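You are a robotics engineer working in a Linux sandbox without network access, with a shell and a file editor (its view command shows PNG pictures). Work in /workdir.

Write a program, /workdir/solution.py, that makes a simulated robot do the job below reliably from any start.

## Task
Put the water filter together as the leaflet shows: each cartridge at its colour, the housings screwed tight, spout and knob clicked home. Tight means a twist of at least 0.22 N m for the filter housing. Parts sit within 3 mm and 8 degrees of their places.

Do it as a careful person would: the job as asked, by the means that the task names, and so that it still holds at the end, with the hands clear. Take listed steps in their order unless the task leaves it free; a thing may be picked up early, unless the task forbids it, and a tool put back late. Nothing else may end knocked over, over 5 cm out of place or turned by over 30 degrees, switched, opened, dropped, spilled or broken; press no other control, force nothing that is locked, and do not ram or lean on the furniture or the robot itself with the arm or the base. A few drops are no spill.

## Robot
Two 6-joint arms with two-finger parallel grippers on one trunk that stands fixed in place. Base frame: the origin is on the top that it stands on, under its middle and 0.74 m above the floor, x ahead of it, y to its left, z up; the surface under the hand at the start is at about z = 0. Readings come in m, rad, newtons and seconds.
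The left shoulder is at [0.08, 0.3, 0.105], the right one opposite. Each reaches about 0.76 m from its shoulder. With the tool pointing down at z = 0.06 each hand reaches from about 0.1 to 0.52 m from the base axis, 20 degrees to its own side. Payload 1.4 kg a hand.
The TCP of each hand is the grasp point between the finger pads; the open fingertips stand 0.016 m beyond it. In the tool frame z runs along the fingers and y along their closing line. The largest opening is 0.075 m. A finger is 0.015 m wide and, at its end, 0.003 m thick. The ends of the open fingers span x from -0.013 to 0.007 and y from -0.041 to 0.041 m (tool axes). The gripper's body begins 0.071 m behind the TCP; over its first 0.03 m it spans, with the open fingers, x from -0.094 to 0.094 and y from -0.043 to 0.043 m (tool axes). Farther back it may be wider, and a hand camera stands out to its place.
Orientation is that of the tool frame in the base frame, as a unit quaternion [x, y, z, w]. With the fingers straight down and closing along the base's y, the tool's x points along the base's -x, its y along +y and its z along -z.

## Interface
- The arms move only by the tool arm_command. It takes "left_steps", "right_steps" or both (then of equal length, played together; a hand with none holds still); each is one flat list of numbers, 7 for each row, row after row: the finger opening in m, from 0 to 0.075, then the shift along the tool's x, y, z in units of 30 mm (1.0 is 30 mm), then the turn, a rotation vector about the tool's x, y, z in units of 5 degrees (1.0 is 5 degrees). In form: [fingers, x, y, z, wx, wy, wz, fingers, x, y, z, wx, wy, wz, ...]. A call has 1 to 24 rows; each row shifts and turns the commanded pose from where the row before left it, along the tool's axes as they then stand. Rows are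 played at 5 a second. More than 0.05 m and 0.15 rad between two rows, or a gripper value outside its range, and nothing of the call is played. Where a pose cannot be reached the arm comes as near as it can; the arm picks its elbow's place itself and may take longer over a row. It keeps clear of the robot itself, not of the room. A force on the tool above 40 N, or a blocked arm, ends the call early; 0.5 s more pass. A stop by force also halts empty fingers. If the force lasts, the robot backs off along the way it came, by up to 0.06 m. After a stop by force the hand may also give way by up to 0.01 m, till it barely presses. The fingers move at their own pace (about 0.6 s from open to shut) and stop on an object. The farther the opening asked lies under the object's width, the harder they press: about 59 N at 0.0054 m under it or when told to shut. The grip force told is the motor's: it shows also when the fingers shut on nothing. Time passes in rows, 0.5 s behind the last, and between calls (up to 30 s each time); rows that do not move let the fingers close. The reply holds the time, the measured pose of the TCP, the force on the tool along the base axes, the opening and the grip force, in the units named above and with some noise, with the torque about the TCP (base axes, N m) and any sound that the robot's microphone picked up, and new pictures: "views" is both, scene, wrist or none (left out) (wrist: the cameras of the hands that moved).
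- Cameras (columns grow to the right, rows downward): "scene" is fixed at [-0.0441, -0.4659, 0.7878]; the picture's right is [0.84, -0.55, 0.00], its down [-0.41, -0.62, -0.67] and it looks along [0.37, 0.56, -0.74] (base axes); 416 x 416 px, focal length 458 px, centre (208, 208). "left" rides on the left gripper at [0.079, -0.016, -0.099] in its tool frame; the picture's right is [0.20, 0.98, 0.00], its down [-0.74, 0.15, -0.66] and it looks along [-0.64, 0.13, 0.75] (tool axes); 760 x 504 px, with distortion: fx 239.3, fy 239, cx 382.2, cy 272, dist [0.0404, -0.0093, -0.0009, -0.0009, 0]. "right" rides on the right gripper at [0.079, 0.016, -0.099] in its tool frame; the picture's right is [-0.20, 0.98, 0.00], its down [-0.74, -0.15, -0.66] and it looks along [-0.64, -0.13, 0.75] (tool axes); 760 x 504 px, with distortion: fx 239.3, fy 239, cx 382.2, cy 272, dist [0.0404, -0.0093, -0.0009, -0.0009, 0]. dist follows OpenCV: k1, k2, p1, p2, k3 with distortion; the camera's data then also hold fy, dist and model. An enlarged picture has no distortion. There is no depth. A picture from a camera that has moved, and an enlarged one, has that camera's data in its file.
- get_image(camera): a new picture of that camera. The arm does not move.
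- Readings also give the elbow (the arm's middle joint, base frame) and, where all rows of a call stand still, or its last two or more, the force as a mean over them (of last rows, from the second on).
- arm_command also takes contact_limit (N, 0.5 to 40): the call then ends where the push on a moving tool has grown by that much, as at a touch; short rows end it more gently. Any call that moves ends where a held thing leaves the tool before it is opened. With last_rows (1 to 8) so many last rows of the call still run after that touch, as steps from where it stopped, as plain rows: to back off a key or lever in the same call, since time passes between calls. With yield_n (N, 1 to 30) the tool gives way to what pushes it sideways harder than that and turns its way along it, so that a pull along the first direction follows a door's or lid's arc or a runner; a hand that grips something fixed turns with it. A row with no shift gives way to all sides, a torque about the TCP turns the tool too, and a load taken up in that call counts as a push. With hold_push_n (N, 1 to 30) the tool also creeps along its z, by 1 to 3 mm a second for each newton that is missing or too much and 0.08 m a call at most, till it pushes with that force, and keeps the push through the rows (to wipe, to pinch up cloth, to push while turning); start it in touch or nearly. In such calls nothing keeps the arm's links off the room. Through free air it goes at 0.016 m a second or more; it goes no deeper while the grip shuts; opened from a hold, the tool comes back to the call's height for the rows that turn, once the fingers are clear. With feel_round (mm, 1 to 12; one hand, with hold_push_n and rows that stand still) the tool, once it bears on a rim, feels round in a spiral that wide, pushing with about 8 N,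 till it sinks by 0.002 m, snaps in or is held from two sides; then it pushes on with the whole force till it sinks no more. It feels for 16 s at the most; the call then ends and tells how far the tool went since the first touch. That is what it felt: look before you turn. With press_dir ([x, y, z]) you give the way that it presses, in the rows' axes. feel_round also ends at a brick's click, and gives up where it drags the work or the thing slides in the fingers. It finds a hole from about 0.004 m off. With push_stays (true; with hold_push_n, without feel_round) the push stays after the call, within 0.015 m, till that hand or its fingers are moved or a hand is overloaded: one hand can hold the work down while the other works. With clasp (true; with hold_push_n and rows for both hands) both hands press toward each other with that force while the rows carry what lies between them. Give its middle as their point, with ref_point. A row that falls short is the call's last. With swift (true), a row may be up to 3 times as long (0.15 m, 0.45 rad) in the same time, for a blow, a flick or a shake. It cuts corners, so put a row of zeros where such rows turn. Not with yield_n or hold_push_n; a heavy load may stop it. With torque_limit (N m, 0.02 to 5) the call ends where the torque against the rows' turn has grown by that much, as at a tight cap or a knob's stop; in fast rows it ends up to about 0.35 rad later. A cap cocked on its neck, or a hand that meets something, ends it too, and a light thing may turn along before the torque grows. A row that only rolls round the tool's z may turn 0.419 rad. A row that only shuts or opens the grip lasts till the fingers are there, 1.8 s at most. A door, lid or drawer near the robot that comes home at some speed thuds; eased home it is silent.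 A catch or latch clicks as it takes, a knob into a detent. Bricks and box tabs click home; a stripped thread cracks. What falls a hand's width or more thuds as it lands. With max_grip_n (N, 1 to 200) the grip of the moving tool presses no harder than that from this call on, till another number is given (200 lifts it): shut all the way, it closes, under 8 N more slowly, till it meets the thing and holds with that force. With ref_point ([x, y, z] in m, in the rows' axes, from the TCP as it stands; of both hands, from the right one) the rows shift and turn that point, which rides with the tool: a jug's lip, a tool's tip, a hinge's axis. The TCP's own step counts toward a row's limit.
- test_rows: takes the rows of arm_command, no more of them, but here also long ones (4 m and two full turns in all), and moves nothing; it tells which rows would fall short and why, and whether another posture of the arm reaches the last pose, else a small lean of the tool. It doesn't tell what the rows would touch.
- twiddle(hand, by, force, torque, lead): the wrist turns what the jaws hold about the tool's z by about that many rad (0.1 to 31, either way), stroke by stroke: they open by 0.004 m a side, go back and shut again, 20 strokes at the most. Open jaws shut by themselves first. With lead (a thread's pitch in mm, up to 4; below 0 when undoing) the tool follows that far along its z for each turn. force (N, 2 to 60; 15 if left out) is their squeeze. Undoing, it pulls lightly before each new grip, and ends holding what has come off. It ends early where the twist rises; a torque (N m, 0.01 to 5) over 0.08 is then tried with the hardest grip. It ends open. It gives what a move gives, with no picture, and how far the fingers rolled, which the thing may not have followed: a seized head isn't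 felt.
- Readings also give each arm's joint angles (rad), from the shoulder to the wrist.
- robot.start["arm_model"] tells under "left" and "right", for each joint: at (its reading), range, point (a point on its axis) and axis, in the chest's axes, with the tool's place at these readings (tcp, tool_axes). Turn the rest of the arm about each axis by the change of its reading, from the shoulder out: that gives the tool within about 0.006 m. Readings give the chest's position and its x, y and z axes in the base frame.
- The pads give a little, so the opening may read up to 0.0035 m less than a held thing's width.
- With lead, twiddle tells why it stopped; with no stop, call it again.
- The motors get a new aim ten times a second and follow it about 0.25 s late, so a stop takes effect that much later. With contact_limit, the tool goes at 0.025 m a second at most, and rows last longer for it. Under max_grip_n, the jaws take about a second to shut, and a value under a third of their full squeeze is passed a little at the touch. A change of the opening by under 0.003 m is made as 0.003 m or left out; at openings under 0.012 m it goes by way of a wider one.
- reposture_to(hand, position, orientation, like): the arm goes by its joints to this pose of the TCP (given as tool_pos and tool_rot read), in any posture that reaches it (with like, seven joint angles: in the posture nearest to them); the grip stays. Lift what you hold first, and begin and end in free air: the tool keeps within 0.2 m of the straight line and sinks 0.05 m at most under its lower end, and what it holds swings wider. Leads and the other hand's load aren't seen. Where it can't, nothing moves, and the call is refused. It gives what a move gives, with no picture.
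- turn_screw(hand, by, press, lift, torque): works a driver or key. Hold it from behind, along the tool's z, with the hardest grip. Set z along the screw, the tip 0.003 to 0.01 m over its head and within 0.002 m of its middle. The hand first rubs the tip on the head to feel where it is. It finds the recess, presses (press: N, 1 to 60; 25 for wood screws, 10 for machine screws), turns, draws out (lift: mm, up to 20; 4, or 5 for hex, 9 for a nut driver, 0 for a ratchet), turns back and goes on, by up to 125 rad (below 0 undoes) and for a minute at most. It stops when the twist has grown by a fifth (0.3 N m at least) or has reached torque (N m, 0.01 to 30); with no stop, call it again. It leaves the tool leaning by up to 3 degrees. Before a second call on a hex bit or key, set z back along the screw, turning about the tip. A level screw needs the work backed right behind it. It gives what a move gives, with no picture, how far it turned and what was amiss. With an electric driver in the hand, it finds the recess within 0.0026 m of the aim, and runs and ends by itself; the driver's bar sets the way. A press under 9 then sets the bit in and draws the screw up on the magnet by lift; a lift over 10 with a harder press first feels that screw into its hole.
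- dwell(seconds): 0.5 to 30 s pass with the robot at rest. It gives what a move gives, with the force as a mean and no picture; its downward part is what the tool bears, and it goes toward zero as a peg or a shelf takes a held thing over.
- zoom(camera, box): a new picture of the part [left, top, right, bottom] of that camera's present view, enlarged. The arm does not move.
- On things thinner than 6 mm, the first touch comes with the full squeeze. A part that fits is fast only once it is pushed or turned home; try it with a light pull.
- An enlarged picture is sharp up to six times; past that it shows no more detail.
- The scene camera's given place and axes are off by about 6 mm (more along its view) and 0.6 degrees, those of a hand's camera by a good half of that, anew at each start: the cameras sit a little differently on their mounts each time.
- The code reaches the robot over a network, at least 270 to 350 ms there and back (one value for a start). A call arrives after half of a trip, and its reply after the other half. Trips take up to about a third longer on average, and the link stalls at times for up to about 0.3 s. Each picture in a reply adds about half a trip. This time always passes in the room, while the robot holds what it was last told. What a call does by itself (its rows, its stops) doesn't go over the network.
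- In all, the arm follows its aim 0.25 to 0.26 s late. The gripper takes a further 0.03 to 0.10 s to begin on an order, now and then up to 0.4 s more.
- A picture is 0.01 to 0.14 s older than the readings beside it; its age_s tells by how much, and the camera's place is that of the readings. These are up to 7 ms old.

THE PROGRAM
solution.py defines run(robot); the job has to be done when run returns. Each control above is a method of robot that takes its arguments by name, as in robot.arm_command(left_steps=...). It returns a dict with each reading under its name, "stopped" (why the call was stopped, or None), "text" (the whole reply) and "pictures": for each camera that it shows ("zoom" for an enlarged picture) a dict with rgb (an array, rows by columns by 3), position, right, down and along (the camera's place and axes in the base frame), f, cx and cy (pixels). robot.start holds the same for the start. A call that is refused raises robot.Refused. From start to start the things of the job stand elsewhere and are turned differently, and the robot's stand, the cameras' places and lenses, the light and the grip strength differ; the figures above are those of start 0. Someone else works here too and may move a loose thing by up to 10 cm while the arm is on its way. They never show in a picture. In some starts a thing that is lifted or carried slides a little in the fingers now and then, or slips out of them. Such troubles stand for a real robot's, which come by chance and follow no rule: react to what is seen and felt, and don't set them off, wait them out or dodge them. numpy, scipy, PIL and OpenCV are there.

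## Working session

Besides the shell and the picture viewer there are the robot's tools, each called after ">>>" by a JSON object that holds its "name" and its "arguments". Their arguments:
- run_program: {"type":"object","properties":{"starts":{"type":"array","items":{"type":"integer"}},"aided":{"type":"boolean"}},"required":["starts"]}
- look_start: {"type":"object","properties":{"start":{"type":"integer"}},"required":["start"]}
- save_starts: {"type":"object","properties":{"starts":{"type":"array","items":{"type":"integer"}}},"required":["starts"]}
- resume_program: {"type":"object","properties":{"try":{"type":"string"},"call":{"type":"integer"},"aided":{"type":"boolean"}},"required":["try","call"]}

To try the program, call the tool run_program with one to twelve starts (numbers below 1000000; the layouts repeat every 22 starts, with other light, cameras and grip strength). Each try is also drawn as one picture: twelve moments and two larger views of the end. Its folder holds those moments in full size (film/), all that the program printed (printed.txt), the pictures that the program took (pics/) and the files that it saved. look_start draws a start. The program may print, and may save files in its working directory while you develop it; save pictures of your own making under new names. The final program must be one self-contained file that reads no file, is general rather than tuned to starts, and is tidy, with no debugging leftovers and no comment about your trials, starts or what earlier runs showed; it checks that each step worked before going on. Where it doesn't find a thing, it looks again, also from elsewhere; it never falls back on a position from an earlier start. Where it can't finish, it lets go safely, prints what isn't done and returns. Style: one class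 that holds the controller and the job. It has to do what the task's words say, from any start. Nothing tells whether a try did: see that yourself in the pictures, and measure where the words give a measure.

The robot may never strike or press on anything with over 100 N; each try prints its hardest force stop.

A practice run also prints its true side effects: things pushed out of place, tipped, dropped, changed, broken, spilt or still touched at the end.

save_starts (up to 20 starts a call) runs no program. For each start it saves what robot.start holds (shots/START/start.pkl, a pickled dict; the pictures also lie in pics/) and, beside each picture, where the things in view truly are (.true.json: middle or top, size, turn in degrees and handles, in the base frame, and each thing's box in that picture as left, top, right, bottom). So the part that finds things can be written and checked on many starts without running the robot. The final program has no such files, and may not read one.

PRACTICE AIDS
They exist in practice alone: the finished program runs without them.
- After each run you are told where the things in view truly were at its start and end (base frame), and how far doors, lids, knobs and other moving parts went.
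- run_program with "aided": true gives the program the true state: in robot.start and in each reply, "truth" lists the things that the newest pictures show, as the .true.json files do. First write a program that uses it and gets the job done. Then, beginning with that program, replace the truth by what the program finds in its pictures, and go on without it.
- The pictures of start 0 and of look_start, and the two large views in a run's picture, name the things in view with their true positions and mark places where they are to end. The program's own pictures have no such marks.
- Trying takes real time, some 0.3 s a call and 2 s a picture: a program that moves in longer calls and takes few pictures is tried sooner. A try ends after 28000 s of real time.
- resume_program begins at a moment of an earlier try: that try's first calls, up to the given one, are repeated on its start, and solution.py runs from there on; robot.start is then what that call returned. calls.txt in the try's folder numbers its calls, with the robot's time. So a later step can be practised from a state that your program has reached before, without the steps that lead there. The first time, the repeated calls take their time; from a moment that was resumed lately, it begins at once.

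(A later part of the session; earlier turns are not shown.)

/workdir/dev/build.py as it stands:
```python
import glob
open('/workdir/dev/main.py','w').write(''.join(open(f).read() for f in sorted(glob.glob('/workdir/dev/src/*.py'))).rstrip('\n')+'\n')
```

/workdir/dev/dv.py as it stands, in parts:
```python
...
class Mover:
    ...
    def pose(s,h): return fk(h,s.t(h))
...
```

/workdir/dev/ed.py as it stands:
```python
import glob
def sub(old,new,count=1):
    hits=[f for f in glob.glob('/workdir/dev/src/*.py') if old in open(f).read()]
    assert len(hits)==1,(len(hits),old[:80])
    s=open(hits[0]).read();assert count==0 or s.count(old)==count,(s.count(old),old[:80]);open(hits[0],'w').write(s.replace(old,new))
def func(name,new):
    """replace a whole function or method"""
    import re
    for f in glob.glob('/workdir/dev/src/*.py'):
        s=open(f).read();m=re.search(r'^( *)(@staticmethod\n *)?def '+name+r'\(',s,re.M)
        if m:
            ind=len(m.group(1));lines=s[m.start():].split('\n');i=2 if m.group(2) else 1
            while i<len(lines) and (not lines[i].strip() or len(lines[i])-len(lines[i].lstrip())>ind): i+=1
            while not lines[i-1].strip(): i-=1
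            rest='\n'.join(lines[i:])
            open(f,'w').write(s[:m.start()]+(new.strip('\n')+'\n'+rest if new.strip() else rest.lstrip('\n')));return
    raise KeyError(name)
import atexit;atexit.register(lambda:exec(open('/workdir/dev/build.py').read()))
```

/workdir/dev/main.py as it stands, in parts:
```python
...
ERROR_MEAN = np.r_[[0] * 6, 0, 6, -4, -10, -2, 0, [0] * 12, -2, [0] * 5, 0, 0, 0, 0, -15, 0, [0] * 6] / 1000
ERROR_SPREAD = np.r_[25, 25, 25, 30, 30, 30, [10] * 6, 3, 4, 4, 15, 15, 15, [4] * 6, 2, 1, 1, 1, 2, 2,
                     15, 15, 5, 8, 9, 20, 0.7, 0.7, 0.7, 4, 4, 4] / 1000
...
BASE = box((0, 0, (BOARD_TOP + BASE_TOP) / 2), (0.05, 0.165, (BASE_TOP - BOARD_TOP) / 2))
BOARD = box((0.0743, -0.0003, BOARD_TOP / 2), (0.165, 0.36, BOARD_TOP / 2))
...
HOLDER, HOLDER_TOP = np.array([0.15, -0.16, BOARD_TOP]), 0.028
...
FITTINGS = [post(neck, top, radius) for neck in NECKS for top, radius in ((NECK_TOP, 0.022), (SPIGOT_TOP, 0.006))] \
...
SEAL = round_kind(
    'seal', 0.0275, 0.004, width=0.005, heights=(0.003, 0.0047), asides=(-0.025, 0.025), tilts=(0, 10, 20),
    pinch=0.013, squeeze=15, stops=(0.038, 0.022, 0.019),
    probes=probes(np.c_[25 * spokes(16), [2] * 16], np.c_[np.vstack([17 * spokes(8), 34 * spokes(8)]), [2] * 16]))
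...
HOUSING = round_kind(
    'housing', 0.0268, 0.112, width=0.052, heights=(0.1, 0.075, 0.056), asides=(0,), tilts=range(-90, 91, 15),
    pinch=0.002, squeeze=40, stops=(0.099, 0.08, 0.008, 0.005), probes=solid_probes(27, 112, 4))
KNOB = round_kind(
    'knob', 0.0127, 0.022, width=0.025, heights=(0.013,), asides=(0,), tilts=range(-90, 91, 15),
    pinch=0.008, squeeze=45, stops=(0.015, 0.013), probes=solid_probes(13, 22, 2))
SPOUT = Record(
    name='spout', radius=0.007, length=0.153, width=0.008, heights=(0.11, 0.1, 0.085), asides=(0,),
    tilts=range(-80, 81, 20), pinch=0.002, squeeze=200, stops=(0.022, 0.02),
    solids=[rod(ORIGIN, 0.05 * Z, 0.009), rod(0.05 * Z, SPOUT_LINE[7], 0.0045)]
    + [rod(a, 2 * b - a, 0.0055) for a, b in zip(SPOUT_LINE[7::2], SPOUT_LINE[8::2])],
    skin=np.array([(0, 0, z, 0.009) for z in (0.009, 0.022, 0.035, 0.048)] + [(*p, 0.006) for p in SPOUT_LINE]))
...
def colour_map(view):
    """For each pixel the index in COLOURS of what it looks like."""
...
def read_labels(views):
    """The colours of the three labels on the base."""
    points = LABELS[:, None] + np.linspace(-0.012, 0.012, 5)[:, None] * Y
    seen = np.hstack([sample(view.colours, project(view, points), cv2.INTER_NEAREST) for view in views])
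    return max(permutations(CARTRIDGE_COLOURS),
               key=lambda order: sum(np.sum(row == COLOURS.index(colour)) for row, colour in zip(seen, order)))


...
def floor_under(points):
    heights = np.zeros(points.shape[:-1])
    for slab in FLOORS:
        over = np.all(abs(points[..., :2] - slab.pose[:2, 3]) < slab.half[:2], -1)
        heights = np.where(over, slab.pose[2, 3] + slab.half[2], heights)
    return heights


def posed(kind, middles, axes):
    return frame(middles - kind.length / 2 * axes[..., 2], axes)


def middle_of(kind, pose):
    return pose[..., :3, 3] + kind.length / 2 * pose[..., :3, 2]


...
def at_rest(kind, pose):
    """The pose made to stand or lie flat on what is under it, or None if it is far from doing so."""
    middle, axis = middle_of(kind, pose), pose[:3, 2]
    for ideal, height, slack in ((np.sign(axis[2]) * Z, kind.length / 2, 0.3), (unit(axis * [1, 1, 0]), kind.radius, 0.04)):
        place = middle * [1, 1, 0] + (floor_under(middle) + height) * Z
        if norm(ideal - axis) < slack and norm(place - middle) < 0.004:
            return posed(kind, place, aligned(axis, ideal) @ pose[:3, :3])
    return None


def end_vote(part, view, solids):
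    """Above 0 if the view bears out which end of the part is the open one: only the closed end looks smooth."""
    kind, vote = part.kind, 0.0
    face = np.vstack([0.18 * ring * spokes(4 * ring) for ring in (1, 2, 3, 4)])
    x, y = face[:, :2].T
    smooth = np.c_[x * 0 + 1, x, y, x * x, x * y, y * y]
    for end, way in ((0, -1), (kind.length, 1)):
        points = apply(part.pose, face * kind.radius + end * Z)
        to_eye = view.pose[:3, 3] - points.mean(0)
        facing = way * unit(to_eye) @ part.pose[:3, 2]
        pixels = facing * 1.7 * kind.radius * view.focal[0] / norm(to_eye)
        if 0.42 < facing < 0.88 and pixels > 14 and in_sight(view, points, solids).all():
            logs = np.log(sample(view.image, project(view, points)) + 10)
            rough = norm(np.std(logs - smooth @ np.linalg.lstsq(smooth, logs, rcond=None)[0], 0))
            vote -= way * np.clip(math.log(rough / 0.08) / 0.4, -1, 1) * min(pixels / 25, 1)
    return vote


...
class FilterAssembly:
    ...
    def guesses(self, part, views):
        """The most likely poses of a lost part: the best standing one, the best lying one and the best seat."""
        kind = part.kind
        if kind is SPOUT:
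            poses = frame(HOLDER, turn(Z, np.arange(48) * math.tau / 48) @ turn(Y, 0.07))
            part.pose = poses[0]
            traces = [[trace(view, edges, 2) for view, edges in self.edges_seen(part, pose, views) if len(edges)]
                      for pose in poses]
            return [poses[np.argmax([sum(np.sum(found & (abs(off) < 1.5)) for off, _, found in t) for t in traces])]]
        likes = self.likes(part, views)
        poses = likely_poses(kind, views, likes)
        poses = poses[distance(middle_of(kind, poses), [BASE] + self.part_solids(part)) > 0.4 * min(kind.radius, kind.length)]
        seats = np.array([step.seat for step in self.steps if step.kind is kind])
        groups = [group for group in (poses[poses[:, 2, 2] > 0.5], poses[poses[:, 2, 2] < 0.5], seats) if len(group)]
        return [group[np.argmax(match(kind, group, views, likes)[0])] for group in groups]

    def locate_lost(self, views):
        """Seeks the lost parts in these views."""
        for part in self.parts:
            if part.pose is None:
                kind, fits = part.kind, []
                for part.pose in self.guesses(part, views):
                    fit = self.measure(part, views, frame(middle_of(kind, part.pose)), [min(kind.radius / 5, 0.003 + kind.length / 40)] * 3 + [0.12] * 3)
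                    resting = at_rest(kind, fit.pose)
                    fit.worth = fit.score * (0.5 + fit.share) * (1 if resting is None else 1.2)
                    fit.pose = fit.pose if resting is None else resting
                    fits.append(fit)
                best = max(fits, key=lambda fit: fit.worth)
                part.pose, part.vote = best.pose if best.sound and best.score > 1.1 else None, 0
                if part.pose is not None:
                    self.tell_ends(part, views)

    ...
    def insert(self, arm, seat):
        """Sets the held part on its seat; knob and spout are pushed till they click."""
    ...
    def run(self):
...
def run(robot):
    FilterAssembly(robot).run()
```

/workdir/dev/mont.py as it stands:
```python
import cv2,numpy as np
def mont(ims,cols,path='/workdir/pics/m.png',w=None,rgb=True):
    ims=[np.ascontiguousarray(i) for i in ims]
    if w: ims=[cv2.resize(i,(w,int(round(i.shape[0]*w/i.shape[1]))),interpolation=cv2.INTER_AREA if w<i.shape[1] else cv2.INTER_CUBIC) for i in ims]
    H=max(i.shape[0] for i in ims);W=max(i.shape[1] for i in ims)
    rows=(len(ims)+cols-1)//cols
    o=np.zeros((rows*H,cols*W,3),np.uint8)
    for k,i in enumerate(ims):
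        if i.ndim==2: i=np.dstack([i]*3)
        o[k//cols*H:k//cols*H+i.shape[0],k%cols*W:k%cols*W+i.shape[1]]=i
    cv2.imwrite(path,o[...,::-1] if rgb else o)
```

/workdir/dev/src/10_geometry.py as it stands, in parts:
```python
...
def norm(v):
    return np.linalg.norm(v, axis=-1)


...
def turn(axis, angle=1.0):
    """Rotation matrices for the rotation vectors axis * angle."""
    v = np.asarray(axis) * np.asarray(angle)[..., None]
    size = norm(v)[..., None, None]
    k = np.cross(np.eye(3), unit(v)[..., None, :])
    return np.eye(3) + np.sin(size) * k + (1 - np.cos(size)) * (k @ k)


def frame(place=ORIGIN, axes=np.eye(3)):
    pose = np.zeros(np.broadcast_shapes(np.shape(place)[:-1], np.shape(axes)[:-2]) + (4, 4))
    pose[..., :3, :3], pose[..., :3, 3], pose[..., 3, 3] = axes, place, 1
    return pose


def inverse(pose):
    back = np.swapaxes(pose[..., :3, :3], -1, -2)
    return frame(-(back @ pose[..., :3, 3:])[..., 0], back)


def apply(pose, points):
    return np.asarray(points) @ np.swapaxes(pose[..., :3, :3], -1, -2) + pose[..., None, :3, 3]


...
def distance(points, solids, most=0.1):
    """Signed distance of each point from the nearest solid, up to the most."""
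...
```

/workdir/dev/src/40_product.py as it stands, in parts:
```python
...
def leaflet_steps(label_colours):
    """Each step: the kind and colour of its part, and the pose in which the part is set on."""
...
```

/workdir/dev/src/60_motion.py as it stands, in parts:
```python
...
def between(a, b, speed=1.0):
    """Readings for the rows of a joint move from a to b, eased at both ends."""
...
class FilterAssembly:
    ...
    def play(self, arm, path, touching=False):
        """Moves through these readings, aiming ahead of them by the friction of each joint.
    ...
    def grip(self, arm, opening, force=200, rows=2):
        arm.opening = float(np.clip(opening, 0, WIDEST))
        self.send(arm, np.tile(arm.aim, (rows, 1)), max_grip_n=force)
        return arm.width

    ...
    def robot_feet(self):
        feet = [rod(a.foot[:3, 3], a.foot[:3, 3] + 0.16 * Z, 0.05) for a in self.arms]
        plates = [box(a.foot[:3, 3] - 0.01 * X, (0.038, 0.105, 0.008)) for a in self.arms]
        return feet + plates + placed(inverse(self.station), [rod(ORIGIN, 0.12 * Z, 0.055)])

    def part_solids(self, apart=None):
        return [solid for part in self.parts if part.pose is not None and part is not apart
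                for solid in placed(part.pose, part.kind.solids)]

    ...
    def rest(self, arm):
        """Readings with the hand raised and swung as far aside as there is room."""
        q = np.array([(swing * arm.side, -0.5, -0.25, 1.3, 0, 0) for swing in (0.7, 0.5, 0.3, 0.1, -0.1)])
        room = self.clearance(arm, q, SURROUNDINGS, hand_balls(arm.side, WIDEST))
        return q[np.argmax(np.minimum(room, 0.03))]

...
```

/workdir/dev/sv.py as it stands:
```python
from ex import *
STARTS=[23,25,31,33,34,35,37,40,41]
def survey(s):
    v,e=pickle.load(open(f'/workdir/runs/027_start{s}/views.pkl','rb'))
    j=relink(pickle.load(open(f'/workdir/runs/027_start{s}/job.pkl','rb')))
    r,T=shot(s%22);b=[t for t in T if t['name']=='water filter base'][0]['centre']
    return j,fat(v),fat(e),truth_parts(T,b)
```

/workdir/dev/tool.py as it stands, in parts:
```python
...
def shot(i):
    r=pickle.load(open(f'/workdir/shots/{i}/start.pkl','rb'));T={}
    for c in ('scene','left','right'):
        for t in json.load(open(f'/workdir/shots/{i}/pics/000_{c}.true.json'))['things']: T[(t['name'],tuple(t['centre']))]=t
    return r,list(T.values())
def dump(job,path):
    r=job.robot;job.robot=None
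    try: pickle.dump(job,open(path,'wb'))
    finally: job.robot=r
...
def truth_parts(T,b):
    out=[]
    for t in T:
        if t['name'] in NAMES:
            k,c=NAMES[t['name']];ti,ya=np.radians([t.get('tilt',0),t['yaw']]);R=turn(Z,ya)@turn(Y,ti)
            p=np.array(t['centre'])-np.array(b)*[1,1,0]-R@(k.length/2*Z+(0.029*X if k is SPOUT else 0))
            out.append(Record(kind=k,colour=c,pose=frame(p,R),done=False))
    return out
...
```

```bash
            return False
        if kind is SEAL:
            self.straight(arm, shifted(tool_pose(arm), -0.001 * Z), touching=True)
        if abs(self.grip(arm, 0, kind.squeeze, 6) - kind.width) > 0.003:
            raise RuntimeError(f'the fingers missed the {kind.name}')
        tool = tool_pose(arm)
        arm.held, arm.in_hand = part, inverse(tool) @ part.pose
        arm.in_hand[1, 3] -= (arm.in_hand @ grip)[1, 3]
        arm.way_out = shifted(tool, lift_off(kind, part.pose) * Z)
        self.withdraw(arm)
        self.inspect(arm)
        return True

    def inspect(self, arm):
        """Measures how the part sits between the fingers."""
        view, part = self.look(arm), arm.held
        for slid, turned in ((0.002, 0.04), (0.007, 0.2)):
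            fit = self.measure(part, [view], view.tool, [slid, 0.0007, slid, 0.02, turned, 0.02 + turned * (part.kind is SPOUT)])
            if fit.sound and fit.share > 0.5:
                break
        if not fit.sound:
            raise RuntimeError(f'the {part.kind.name} is not seen between the fingers')
        arm.in_hand = inverse(view.tool) @ fit.pose
        self.follow_hand(arm)

    def withdraw(self, arm):
        if arm.way_out is not None:
            self.straight(arm, arm.way_out, 0.006)
            arm.way_out = None

    def let_go(self, arm):
        part, arm.held = arm.held, None
        self.grip(arm, arm.width + (0.009 if part.kind is SEAL else 0.016))
        self.forget_aim(arm)
        arm.way_out = backed(tool_pose(arm))
        self.withdraw(arm)

    def lower(self, arm, pose, height):
        """Brings the held part to this height over the pose."""
        goal = shifted(pose, height * Z) @ inverse(arm.in_hand)
        self.straight(arm, goal, 0.006, touching=True)
        if arm.held.pose[2, 3] > pose[2, 3] + height + 0.005:
            raise RuntimeError(f'the {arm.held.kind.name} met something on its way down')
        self.settle(arm, goal, point=arm.in_hand[:3, 3])

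    def press(self, arm, pose, force):
        """Pushes the held part straight down onto the pose, by aiming each joint past it as its softness asks."""
        tool = shifted(pose, (arm.held.pose[2, 3] - pose[2, 3] - 0.001) * Z) @ inverse(arm.in_hand)
        frames = true_links(arm)[:6]
        axes = (frames[:, :3, :3] @ JOINT_AXES[:, :, None])[..., 0]
        wind = dot(np.cross(axes, middle_of(arm.held.kind, pose) - frames[:, :3, 3]), -force * Z) / STIFFNESS
        self.aim_at(arm, readings_for(arm, tool)[0] + wind + FRICTION * np.tanh(wind / FRICTION))

    def aim_at(self, arm, aim):
        rows = np.linspace(arm.aim, aim, int(effort(aim, arm.aim) / 0.025) + 2)
        self.send(arm, np.vstack([rows[1:], aim]))

    def touch_down(self, arm, pose):
        """Lets the held part down till it bears lightly. Tells whether it has then come near the pose."""
        self.straight(arm, shifted(pose, 0.002 * Z) @ inverse(arm.in_hand), 0.004, touching=True)
        self.press(arm, pose, 2.5)
        return arm.held.pose[2, 3] < pose[2, 3] + 0.008

    def set_down(self, arm, pose):
        self.lower(arm, pose, 0.008)
        self.touch_down(arm, pose)
        self.aim_at(arm, arm.q)
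        part = arm.held
        self.let_go(arm)
        part.pose = pose

    def insert(self, arm, seat):
        """Sets the held part on its seat; knob and spout are pushed till they click."""
        part, kind = arm.held, arm.held.kind
        for i, height in enumerate(kind.stops):
            if i:
                self.inspect(arm)
            self.lower(arm, seat, height)
        for offset in () if kind is SEAL else np.vstack([ORIGIN, 0.0018 * spokes(5)]):
            if offset.any():
                self.lower(arm, shifted(seat, offset), kind.stops[-1])
            if self.touch_down(arm, shifted(seat, offset)):
                break
        else:
            if kind is not SEAL:
                raise RuntimeError(f'the {kind.name} does not go onto its seat')
        if kind is KNOB or kind is SPOUT:
            self.clicked = False
            for force in (7, 12, 16, 19, 22, 25, 28, 31, 34):
                part.fast = self.clicked
                self.press(arm, seat, force)
                if part.fast or part.pose[2, 3] < seat[2, 3] - 0.012:
                    break
            part.fast = self.clicked
        if kind is not SEAL:
            self.aim_at(arm, arm.q)
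        self.let_go(arm)
        part.pose = seat

    def deliver(self, arm, places):
        """Carries the held part to its seat or, failing that, to where it can be taken in a better grip."""
        part, pose = arm.held, self.choose_place(arm, places)
        if pose is None:
            return False
        over = shifted(pose, lift_off(part.kind, pose) * Z)
        self.travel(arm, readings_for(arm, over @ inverse(arm.in_hand))[0])
        self.inspect(arm)
        arm.way_out = over @ inverse(arm.in_hand)
        if miss(pose, places[0].pose)[0] < 0.001:
            self.insert(arm, pose)
            self.check_seat(arm, part)
        else:
            self.set_down(arm, pose)
        return True

    def check_seat(self, arm, part):
        """Measures how a part that has just been let go sits on the base."""
        spread = [0.0007, 0.0007, 0.004, 0.05 if part.kind is SEAL else 0.015, 0.05 if part.kind is SEAL else 0.015, 0.1]
        views = [self.look(arm)]
        for _ in range(3):
            fit = self.measure(part, views, part.pose, spread)
            if fit.sound:
                part.pose = fit.pose
                return
            views = [self.look_at(middle_of(part.kind, part.pose), views)]
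        if not part.fast:
            self.lose(part)

    # ------------------------------------------------------------ screwing

    def best_stroke(self, part, seat):
        """An arm and the tool's poses, in the seat's frame, along the longest good clockwise stroke."""
        grips = frame(0.101 * Z, turn(Z, -WAYS) @ tool_axes(0, np.radians([12, 18, 25, 35, 45]))[:, None]) @ frame(-0.001 * X)
        tools, best, most = seat @ grips, None, 0
        for arm in self.arms:
            merits = self.merit(arm, part, np.stack([tools, backed(tools, 0.012)], -3), 0.068)
            free = self.merit(arm, part, np.stack([backed(tools, 0.022), backed(tools, 0.035)], -3), 0.068) > 0
            for tilt, start, count in grid(range(len(grips)), range(24), range(3, 10)):
                ways = (start + np.arange(count)) % 24
                value = merits[tilt, ways].min() * (count - 1) / (1 + 0.15 * tilt) * free[tilt, ways].any()
                if value > most:
                    best, most = (arm, grips[tilt, ways], np.flatnonzero(free[tilt, ways])), value
        if best is None:
            raise RuntimeError('no room to turn the housing')
        return best

    def sweep(self, arm, tools, touching):
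        """Swings the tool along these poses round a housing."""
        fine = [nudged(a, share * step_between(a, b)) for a, b in zip(tools, tools[1:]) for share in (0.5, 1)]
        way = np.sign(np.diff(readings_for(arm, np.array([tools[0]] + fine))[0], axis=0))
        return self.play(arm, readings_for(arm, np.array(fine), way)[0], touching)

    def stroke(self, arm, tools, squeeze):
        """Grips the housing, turns it along these poses, lets go and comes back. Gives the twist that it took."""
        self.settle(arm, tools[0], 0.001)
        if abs(self.grip(arm, 0, squeeze, 4) - HOUSING.width) > 0.003:
            raise RuntimeError('the fingers missed the housing')
        self.sweep(arm, shifted(tools, np.linspace(0, -0.0015, len(tools))[:, None] * Z), True)
        twist = self.reply[f'{arm.name}_ft_torque'][2]
        self.grip(arm, 0.067)
        self.sweep(arm, tools[::-1], False)
        return twist

    def screw(self, part, seat):
        """Screws the housing down. The light grip is a clutch: it slips before the loose base can turn."""
        arm, grips, entries = self.best_stroke(part, seat)
        tools, entry = seat @ grips, entries[0]
        self.park(self.other(arm))
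        arm.opening = 0.068
        self.travel(arm, readings_for(arm, backed(tools[entry], 0.035))[0])
        self.look(arm)
        self.straight(arm, tools[entry], 0.005)
        if entry:
            self.sweep(arm, tools[entry::-1], False)
        arm.way_out, idle = shifted(tools[0], 0.012 * Z), []
        while len(idle) * (len(tools) - 1) < 24 * 4.5:
            twist = self.stroke(arm, tools, 11)
            if twist > np.median(idle or [0.08]) + 0.13:
                part.fast = any(self.stroke(arm, tools[:4], squeeze) > np.median(idle or [0.12]) + 0.3 for squeeze in (15, 21, 28))
                if part.fast:
                    break
            idle.append(twist)
        if entry:
            self.sweep(arm, tools[:entry + 1], False)
        arm.way_out = backed(tools[entry], 0.035)
        self.withdraw(arm)
        part.pose = shifted(seat, -THREAD * Z)
        self.check_seat(arm, part)

    # ------------------------------------------------------------ the steps

    def advance(self, step):
        """Takes the next action toward this step."""
        kind, seat = step.kind, step.seat
        holder = next((arm for arm in self.arms if arm.held is not None), None)
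        if holder is None:
            self.search(kind)
            loose = [part for part in self.parts if part.kind is kind and part.colour == step.colour
                     and part.pose is not None and not any(part is other.part for other in self.steps)]
            loose.sort(key=lambda part: norm(part.pose[:3, 3] - seat[:3, 3]))
            if loose and self.finish_step(step, loose[0]):
                return
            for part in loose:
                self.make_sure_of_ends(part)
                plan = self.plan(part, seat)
                if plan is not None:
                    holder, grip, places = plan
                    if not self.take(holder, part, grip) or self.deliver(holder, places):
                        return
                    break
            else:
                raise RuntimeError(f'no {kind.name} can be ' + ('taken' if loose else 'found'))
        if not self.deliver(holder, self.places(holder.held, seat, grips_on(kind), 2)):
            raise RuntimeError(f'there is no place for the {kind.name}')

    def finish_step(self, step, part):
        """Counts the step as done if the part sits as it should; screws on a housing that stands ready."""
        kind, seat = step.kind, step.seat
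        off, lean = miss(part.pose, shifted(seat, -THREAD * part.fast * (kind is HOUSING) * Z))
        if kind is HOUSING and not part.fast and off < THREAD + 0.003 and lean < 0.1:
            self.screw(part, seat)
            return True
        if off < 0.003 and lean < 0.12 and (part.fast or kind is SEAL or kind is CARTRIDGE):
            step.part = part
        return step.part is part

    def recover(self):
        """After a setback: opens a hand that holds nothing and backs both out of where they are."""
        for arm in self.arms:
            if arm.held is not None and not self.holds(arm):
                self.lose(arm.held)
                arm.held = None
            if arm.held is None and arm.opening == 0:
                self.grip(arm, arm.width + 0.016)
            self.withdraw(arm)

    def attempt(self, action, *arguments):
        try:
            action(*arguments)
            return True
        except (RuntimeError, self.robot.Refused) as setback:
            print(f'Setback: {setback}.')
            return False

    def run(self):
        if self.steps or self.attempt(self.prepare):
            while (step := next((step for step in self.steps if step.part is None), None)) and step.tries < 16:
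                step.tries += 1
                if not self.attempt(self.advance, step):
                    self.attempt(self.recover)
        for arm in self.arms:
            self.attempt(self.park, arm)
        undone = [f'{step.colour} {step.kind.name}' for step in self.steps or leaflet_steps(CARTRIDGE_COLOURS) if step.part is None]
        print('Not fitted: ' + ', '.join(undone) + '.' if undone else 'The filter is put together.')


def run(robot):
    FilterAssembly(robot).run()
E
cat > /tmp/e.py <<'E'
import sys; sys.path.insert(0,'/workdir/dev')
from ed import *
sub("def hand_balls(arm, opening):","def hand_balls(side, opening):")
sub("-0.018 * arm.side, -0.111","-0.018 * side, -0.111")
sub("hand_balls(arm, ","hand_balls(arm.side, ",0) if 0 else None
import glob
for f in glob.glob('/workdir/dev/src/*.py'):
    s=open(f).read();open(f,'w').write(s.replace("hand_balls(arm, ","hand_balls(arm.side, "))
E
python /tmp/e.py; python -c "import main"; wc -l main.py
```

```text
1723 main.py
```

```bash
cd /workdir/dev; cat > c3.py <<'E'
from sv import *
def mid(p): return middle_of(p.kind,p.pose)
def fresh(j):
    j.parts=[Record(kind=s.kind,colour=s.colour,pose=None,last_place=None,vote=0,fast=False) for s in leaflet_steps(CARTRIDGE_COLOURS)[::-1]]
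    j.steps=leaflet_steps(('yellow','black','red'));j.clicked=False
    for a in j.arms: a.way_out=None
if __name__=='__main__':
  out={}
  for s in STARTS:
    j,v,e,P=survey(s);V=v+e[:1];t0=time.time()
    for w in V: w.colours=colour_map(w);w.solids=w.solids+j.robot_feet()
    fresh(j);j.locate_lost(V)
    print(s,round(time.time()-t0,1),read_labels(v))
    for p in j.parts:
        if p.pose is None: print('  ',p.kind.name,p.colour,'LOST');continue
        t=min([q for q in P if q.kind is p.kind and (q.colour==p.colour or p.kind is SPOUT)] or [p],key=lambda q:norm(mid(q)-mid(p)))
        d=mm(mid(p)-mid(t));ti=[round(math.degrees(math.acos(np.clip(x.pose[2,2],-1,1)))) for x in(p,t)]
        if norm(d)>1.5 or ti[0]!=ti[1] or p.kind in(HOUSING,KNOB,SPOUT): print('  ',p.kind.name[:4],p.colour[:3],d,'tilt',ti,'vote',round(p.vote,1),(mm(p.pose[:3,3]),mm(p.pose[:3,0]),mm(p.pose[:3,2])) if p.kind is SPOUT else '')
    out[s]=[(p.kind.name,p.colour,p.pose) for p in j.parts]
  pickle.dump(out,open('found.pkl','wb'))
E
python c3.py 2>&1 | sed 's/array//g'
```

```text
23 28.6 ('yellow', 'black', 'red')
   spou chr [-0.4 -0.2 -2.5] tilt [0, 4] vote inf (([ 149.6, -164.3,   10. ]), ([   -8.5, -1000. ,    -0. ]), ([  -0.,   -0., 1000.]))
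   knob tea [ 0.5 -0.3 -0. ] tilt [0, 0] vote 0.0 
   hous blu [ 1.7  0.4 -0.2] tilt [90, 90] vote 2.8 
   hous blu [ 1.7 -0.  -0.2] tilt [90, 90] vote 0.6 
   hous blu [ 1.1  0.4 -0.2] tilt [90, 91] vote 0.7 
25 27.7 ('yellow', 'black', 'red')
   spou chr [ 0.2 -0.4 -2.5] tilt [0, 4] vote inf (([ 150.2, -164.5,   10. ]), ([   -6.7, -1000. ,     0. ]), ([  -0.,    0., 1000.]))
   knob tea [-0.3  0.2 -0. ] tilt [0, 0] vote 0.0 
   hous blu [ 0.5  1.  -0.2] tilt [90, 90] vote 0.0 
   hous blu [ 1.4  0.4 -0.2] tilt [90, 90] vote 0.0 
   hous blu [-0.2  3.4 -0.4] tilt [103, 102] vote 0.8 
31 27.4 ('yellow', 'black', 'red')
   spou chr [ 0.8 -0.8 -2.5] tilt [0, 4] vote inf (([ 150.8, -164.9,   10. ]), ([  58.1, -998.3,   -0. ]), ([  -0.,    0., 1000.]))
   knob tea [ 0.1 -0.  -0. ] tilt [0, 0] vote 0.0 
   hous blu [ 0.1 -0.2  0. ] tilt [0, 0] vote 5.9 
   hous blu [ 0.4  0.  -0.2] tilt [90, 90] vote 0.6 
   hous blu [ 1.2  0.6 -0.2] tilt [90, 90] vote 0.8 
33 27.2 ('yellow', 'black', 'red')
   spou chr [ 0.3 -0.2 -2.5] tilt [0, 4] vote inf (([ 150.3, -164.3,   10. ]), ([ -17.4, -999.8,    0. ]), ([   0.,    0., 1000.]))
   knob tea [-0.2  0.  -0. ] tilt [0, 0] vote 0.0 
   hous blu [-0.3  0.2  0. ] tilt [0, 0] vote 4.4 
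   hous blu [-1.3  0.9 -1.5] tilt [98, 82] vote 0.0 
   hous blu [-0.   1.2 -0.2] tilt [90, 90] vote 0.0 
34 26.9 ('yellow', 'black', 'red')
   spou chr [-0.  -0.6 -2.5] tilt [0, 4] vote inf (([ 150. , -164.6,   10. ]), ([ -16.6, -999.9,   -0. ]), ([  -0.,   -0., 1000.]))
   knob tea [-0.1  0.  -0. ] tilt [0, 0] vote 0.0 
   hous blu [-2.2  0.5 -0.2] tilt [90, 90] vote 2.1 
   hous blu [ 0.3 -0.  -0.2] tilt [90, 90] vote 0.5 
   hous blu [0.9 0.9 0.5] tilt [81, 100] vote 0.0 
35 26.9 ('yellow', 'black', 'red')
   spou chr [ 0.3 -0.6 -2.5] tilt [0, 4] vote inf (([ 150.3, -164.7,   10. ]), ([ -54.2, -998.5,   -0. ]), ([  -0.,   -0., 1000.]))
   knob tea [-0.3  0.3 -0. ] tilt [0, 0] vote 0.0 
   hous blu [ 1.4  1.6 -0.2] tilt [90, 90] vote 0.4 
   hous blu [-0.8  0.6 -0.2] tilt [90, 90] vote 3.8 
   hous blu [-1.9  1.3 -0.2] tilt [90, 90] vote 0.7 
   cart red [ 1.6  2.9 -0.3] tilt [90, 90] vote inf 
37 27.5 ('yellow', 'black', 'red')
   spou chr [ 0.4  0.4 -2.5] tilt [0, 4] vote inf (([ 150.4, -164.7,   10. ]), ([   -9.1, -1000. ,     0. ]), ([   0.,   -0., 1000.]))
   knob tea [-0.   0.2 -0. ] tilt [0, 0] vote 0.0 
   hous blu [-0.3  0.2  0. ] tilt [0, 0] vote 4.1 
   hous blu [-0.1 -0.2  0. ] tilt [0, 0] vote 3.5 
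   hous blu [-0.4  0.2 -0.2] tilt [90, 89] vote 0.0 
   cart red [0.  2.3 0.7] tilt [90, 90] vote inf 
40 27.2 ('yellow', 'black', 'red')
   spou chr [ 0.3  0.4 -2.5] tilt [0, 4] vote inf (([ 150.3, -164.7,   10. ]), ([   -5.8, -1000. ,     0. ]), ([  -0.,   -0., 1000.]))
   knob tea [-0.4  0.3 -0. ] tilt [0, 0] vote 0.0 
   hous blu [-0.1  0.1  0. ] tilt [0, 0] vote 2.0 
   hous blu [-2.4  1.9 -0.2] tilt [90, 90] vote 3.0 
   housing blue LOST
41 27.9 ('yellow', 'black', 'red')
   spou chr [ 1.1 -0.7 -2.5] tilt [0, 4] vote inf (([ 151.1, -164.7,   10. ]), ([    7.7, -1000. ,    -0. ]), ([  -0.,   -0., 1000.]))
   knob tea [-0.3  0.2 -0. ] tilt [0, 0] vote 0.0 
   hous blu [-2.9  0.5 -0.2] tilt [90, 90] vote 5.2 
   hous blu [ 0.2  0.4 -0.2] tilt [90, 89] vote 0.0 
   hous blu [-0.6  0.8 -0.2] tilt [90, 90] vote 0.0 
```

```bash
cd /workdir/dev; cat > /tmp/e.py <<'E'
import sys; sys.path.insert(0,'/workdir/dev')
from ed import *
sub("        if norm(ideal - axis) < slack and norm(place - middle) < 0.004:","        if norm(ideal - axis) < slack and norm(place - middle) < 0.004 and kind is not SPOUT:")
sub("np.arange(48) * math.tau / 48) @ turn(Y, 0.07))","WAYS) @ turn(Y, 0.07))")
sub("part.pose, part.vote = best.pose if best.sound and best.score > 1.1 else None, 0\n","part.pose = best.pose if best.sound and best.score > 1.1 else None\n                part.vote = float(kind is KNOB and best.pose[2, 2] > 0.9)\n")
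sub("points = apply(part.pose, face * kind.radius + end * Z)","points = apply(part.pose, face * (kind.radius - 0.0075) + end * Z)")
sub("0.18 * ring * spokes","ring / 4 * spokes")
E
python /tmp/e.py
cat > mock.py <<'E'
from tool import *
class Bot:
    class Refused(Exception): pass
    def __init__(s,start):
        s.start=start;s.t=0;s.calls=0;s.op={'left':.075,'right':.075}
        s.pose={h:frame(start[h+'_tool_pos'],Rotation.from_quat(start[h+'_tool_rot']).as_matrix()) for h in s.op}
    def arm_command(s,views,max_grip_n=None,**k):
        s.calls+=1
        for h in s.op:
            if h+'_steps' in k:
                rows=np.reshape(k[h+'_steps'],(-1,7));s.t+=.8+.2*len(rows)
                for r in rows:
                    if norm(r[1:4])*.03>.05 or np.radians(norm(r[4:])*5)>.15: raise s.Refused(f'row too long {r}')
                    s.pose[h]=s.pose[h]@frame(r[1:4]*.03,turn(np.radians(r[4:]*5)));s.op[h]=r[0] or s.width
        r={'stopped':None,'text':'','heard':'snap'}
        for h in s.op: r.update({h+'_tool_pos':s.pose[h][:3,3],h+'_tool_rot':Rotation.from_matrix(s.pose[h][:3,:3]).as_quat(),h+'_opening':s.op[h],h+'_ft_torque':[0,0,s.twist]})
        return r
    twist=.07
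class Mock(FilterAssembly):
    def __init__(s,i,seed,wild=False):
        r,T=shot(i);super().__init__(Bot(r));b=[t for t in T if t['name']=='water filter base'][0]['centre'];s.log=[];s.looks=0
        s.station=frame(np.array(b)*[1,1,0]);rs=np.random.default_rng(seed)
        for a in s.arms: a.foot=inverse(s.station)@a.told_foot;a.errors=ERROR_MEAN+.5*ERROR_SPREAD*rs.normal(size=42)*(np.arange(42)<6);a.slack=a.slack*0
        s.steps=leaflet_steps(('yellow','black','red'));s.parts=[]
        for p in truth_parts(T,b):
            p.vote=9;p.fast=False;p.last_place=None;p.colour=p.colour or 'chrome'
            if p.kind is SPOUT: p.pose=frame(HOLDER,turn(Z,-math.pi/2)@turn(Y,.07))
            s.parts.append(p)
        for st in s.steps:
            if sum(p.kind is st.kind and p.colour==st.colour for p in s.parts)<(3 if st.kind in(SEAL,HOUSING) else 1):
                pose={'seal':frame((.135,.011,.019)),'cartridge':frame((.1,.31,.01)),'housing':frame((-.03,-.3,.01)),'knob':frame((.2,-.06,.01)),'spout':frame(HOLDER,turn(Z,-math.pi/2)@turn(Y,.07))}[st.kind.name]
                s.parts.append(Record(kind=st.kind,colour=st.colour,pose=pose,vote=9,fast=False,last_place=None))
        for p in s.parts:
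            if abs(p.pose[2,2])<.5:
                m=middle_of(p.kind,p.pose);m[2]=floor_under(m)+p.kind.radius
                for k in range(50):
                    p.pose=posed(p.kind,m,turn(Z,rs.uniform(0,7))@turn(Y,math.pi/2));pts=apply(p.pose,p.kind.skin[:,:3])
                    if distance(pts,[BASE]+FITTINGS+s.robot_feet()+s.part_solids(p)).min()>.004 and distance(pts,[BOARD]).min()>-.001: break
        for a in s.arms: s.play(a,between(a.q,a.q+[0,-.3,0,-.1,0,0]));s.play(a,between(a.q,s.rest(a)))
    @staticmethod
    def forget_aim(arm): arm.aim,arm.slack=arm.q.copy(),np.zeros((2,6))
    def look(s,arm): s.looks+=1
    def confirm(s,part,view): pass
    def inspect(s,arm): s.looks+=1
    def check_seat(s,arm,part): s.looks+=1
    def press(s,arm,pose,force): s.clicked=force>10
    def take(s,arm,part,grip):
        s.robot.width=part.kind.width;t=math.degrees(math.atan2(-grip[2,0],-grip[2,2]))
        s.log.append(f"{part.kind.name[:2]}{'_' if abs(part.pose[2,2])<.5 else ''}{arm.name[0].upper()}{t:.0f}");return super().take(arm,part,grip)
    def set_down(s,arm,pose): s.log.append('>' if pose[2,2]>.5 else '>lay');super().set_down(arm,pose)
    def best_stroke(s,part,seat):
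        b=super().best_stroke(part,seat);s.turned=0;s.robot.width=.052;s.log.append(f"[{b[0].name[0]}{math.degrees(math.acos(-b[1][0,2,2])):.0f}x{15*len(b[1])-15}]");return b
    def stroke(s,arm,tools,squeeze):
        s.turned+=15*len(tools)-15;s.robot.twist=.07 if s.turned<1090 else .5;return super().stroke(arm,tools,squeeze)
if __name__=='__main__':
    for i in map(int,sys.argv[2:]):
        t0=time.time();j=Mock(i,int(sys.argv[1])*100+i);j.run();print(i,f'{time.time()-t0:.0f}s sim {j.robot.t:.0f} calls {j.robot.calls} looks {j.looks}',' '.join(j.log),flush=True)
E
(timeout 550 python mock.py 0 0 1 2 > /tmp/m1.txt 2>&1 &  timeout 550 python mock.py 0 3 4 5 > /tmp/m2.txt 2>&1; wait); cat /tmp/m1.txt /tmp/m2.txt | uniq -c
```

```text
     16 Setback: no seal can be taken.
      1 Not fitted: black seal, black seal, black seal, yellow cartridge, black cartridge, red cartridge, blue housing, blue housing, blue housing, teal knob, chrome spout.
      1 0 325s sim 12 calls 4 looks 0 
     16 Setback: no seal can be taken.
      1 Not fitted: black seal, black seal, black seal, yellow cartridge, black cartridge, red cartridge, blue housing, blue housing, blue housing, teal knob, chrome spout.
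      1 3 323s sim 12 calls 4 looks 0 
```

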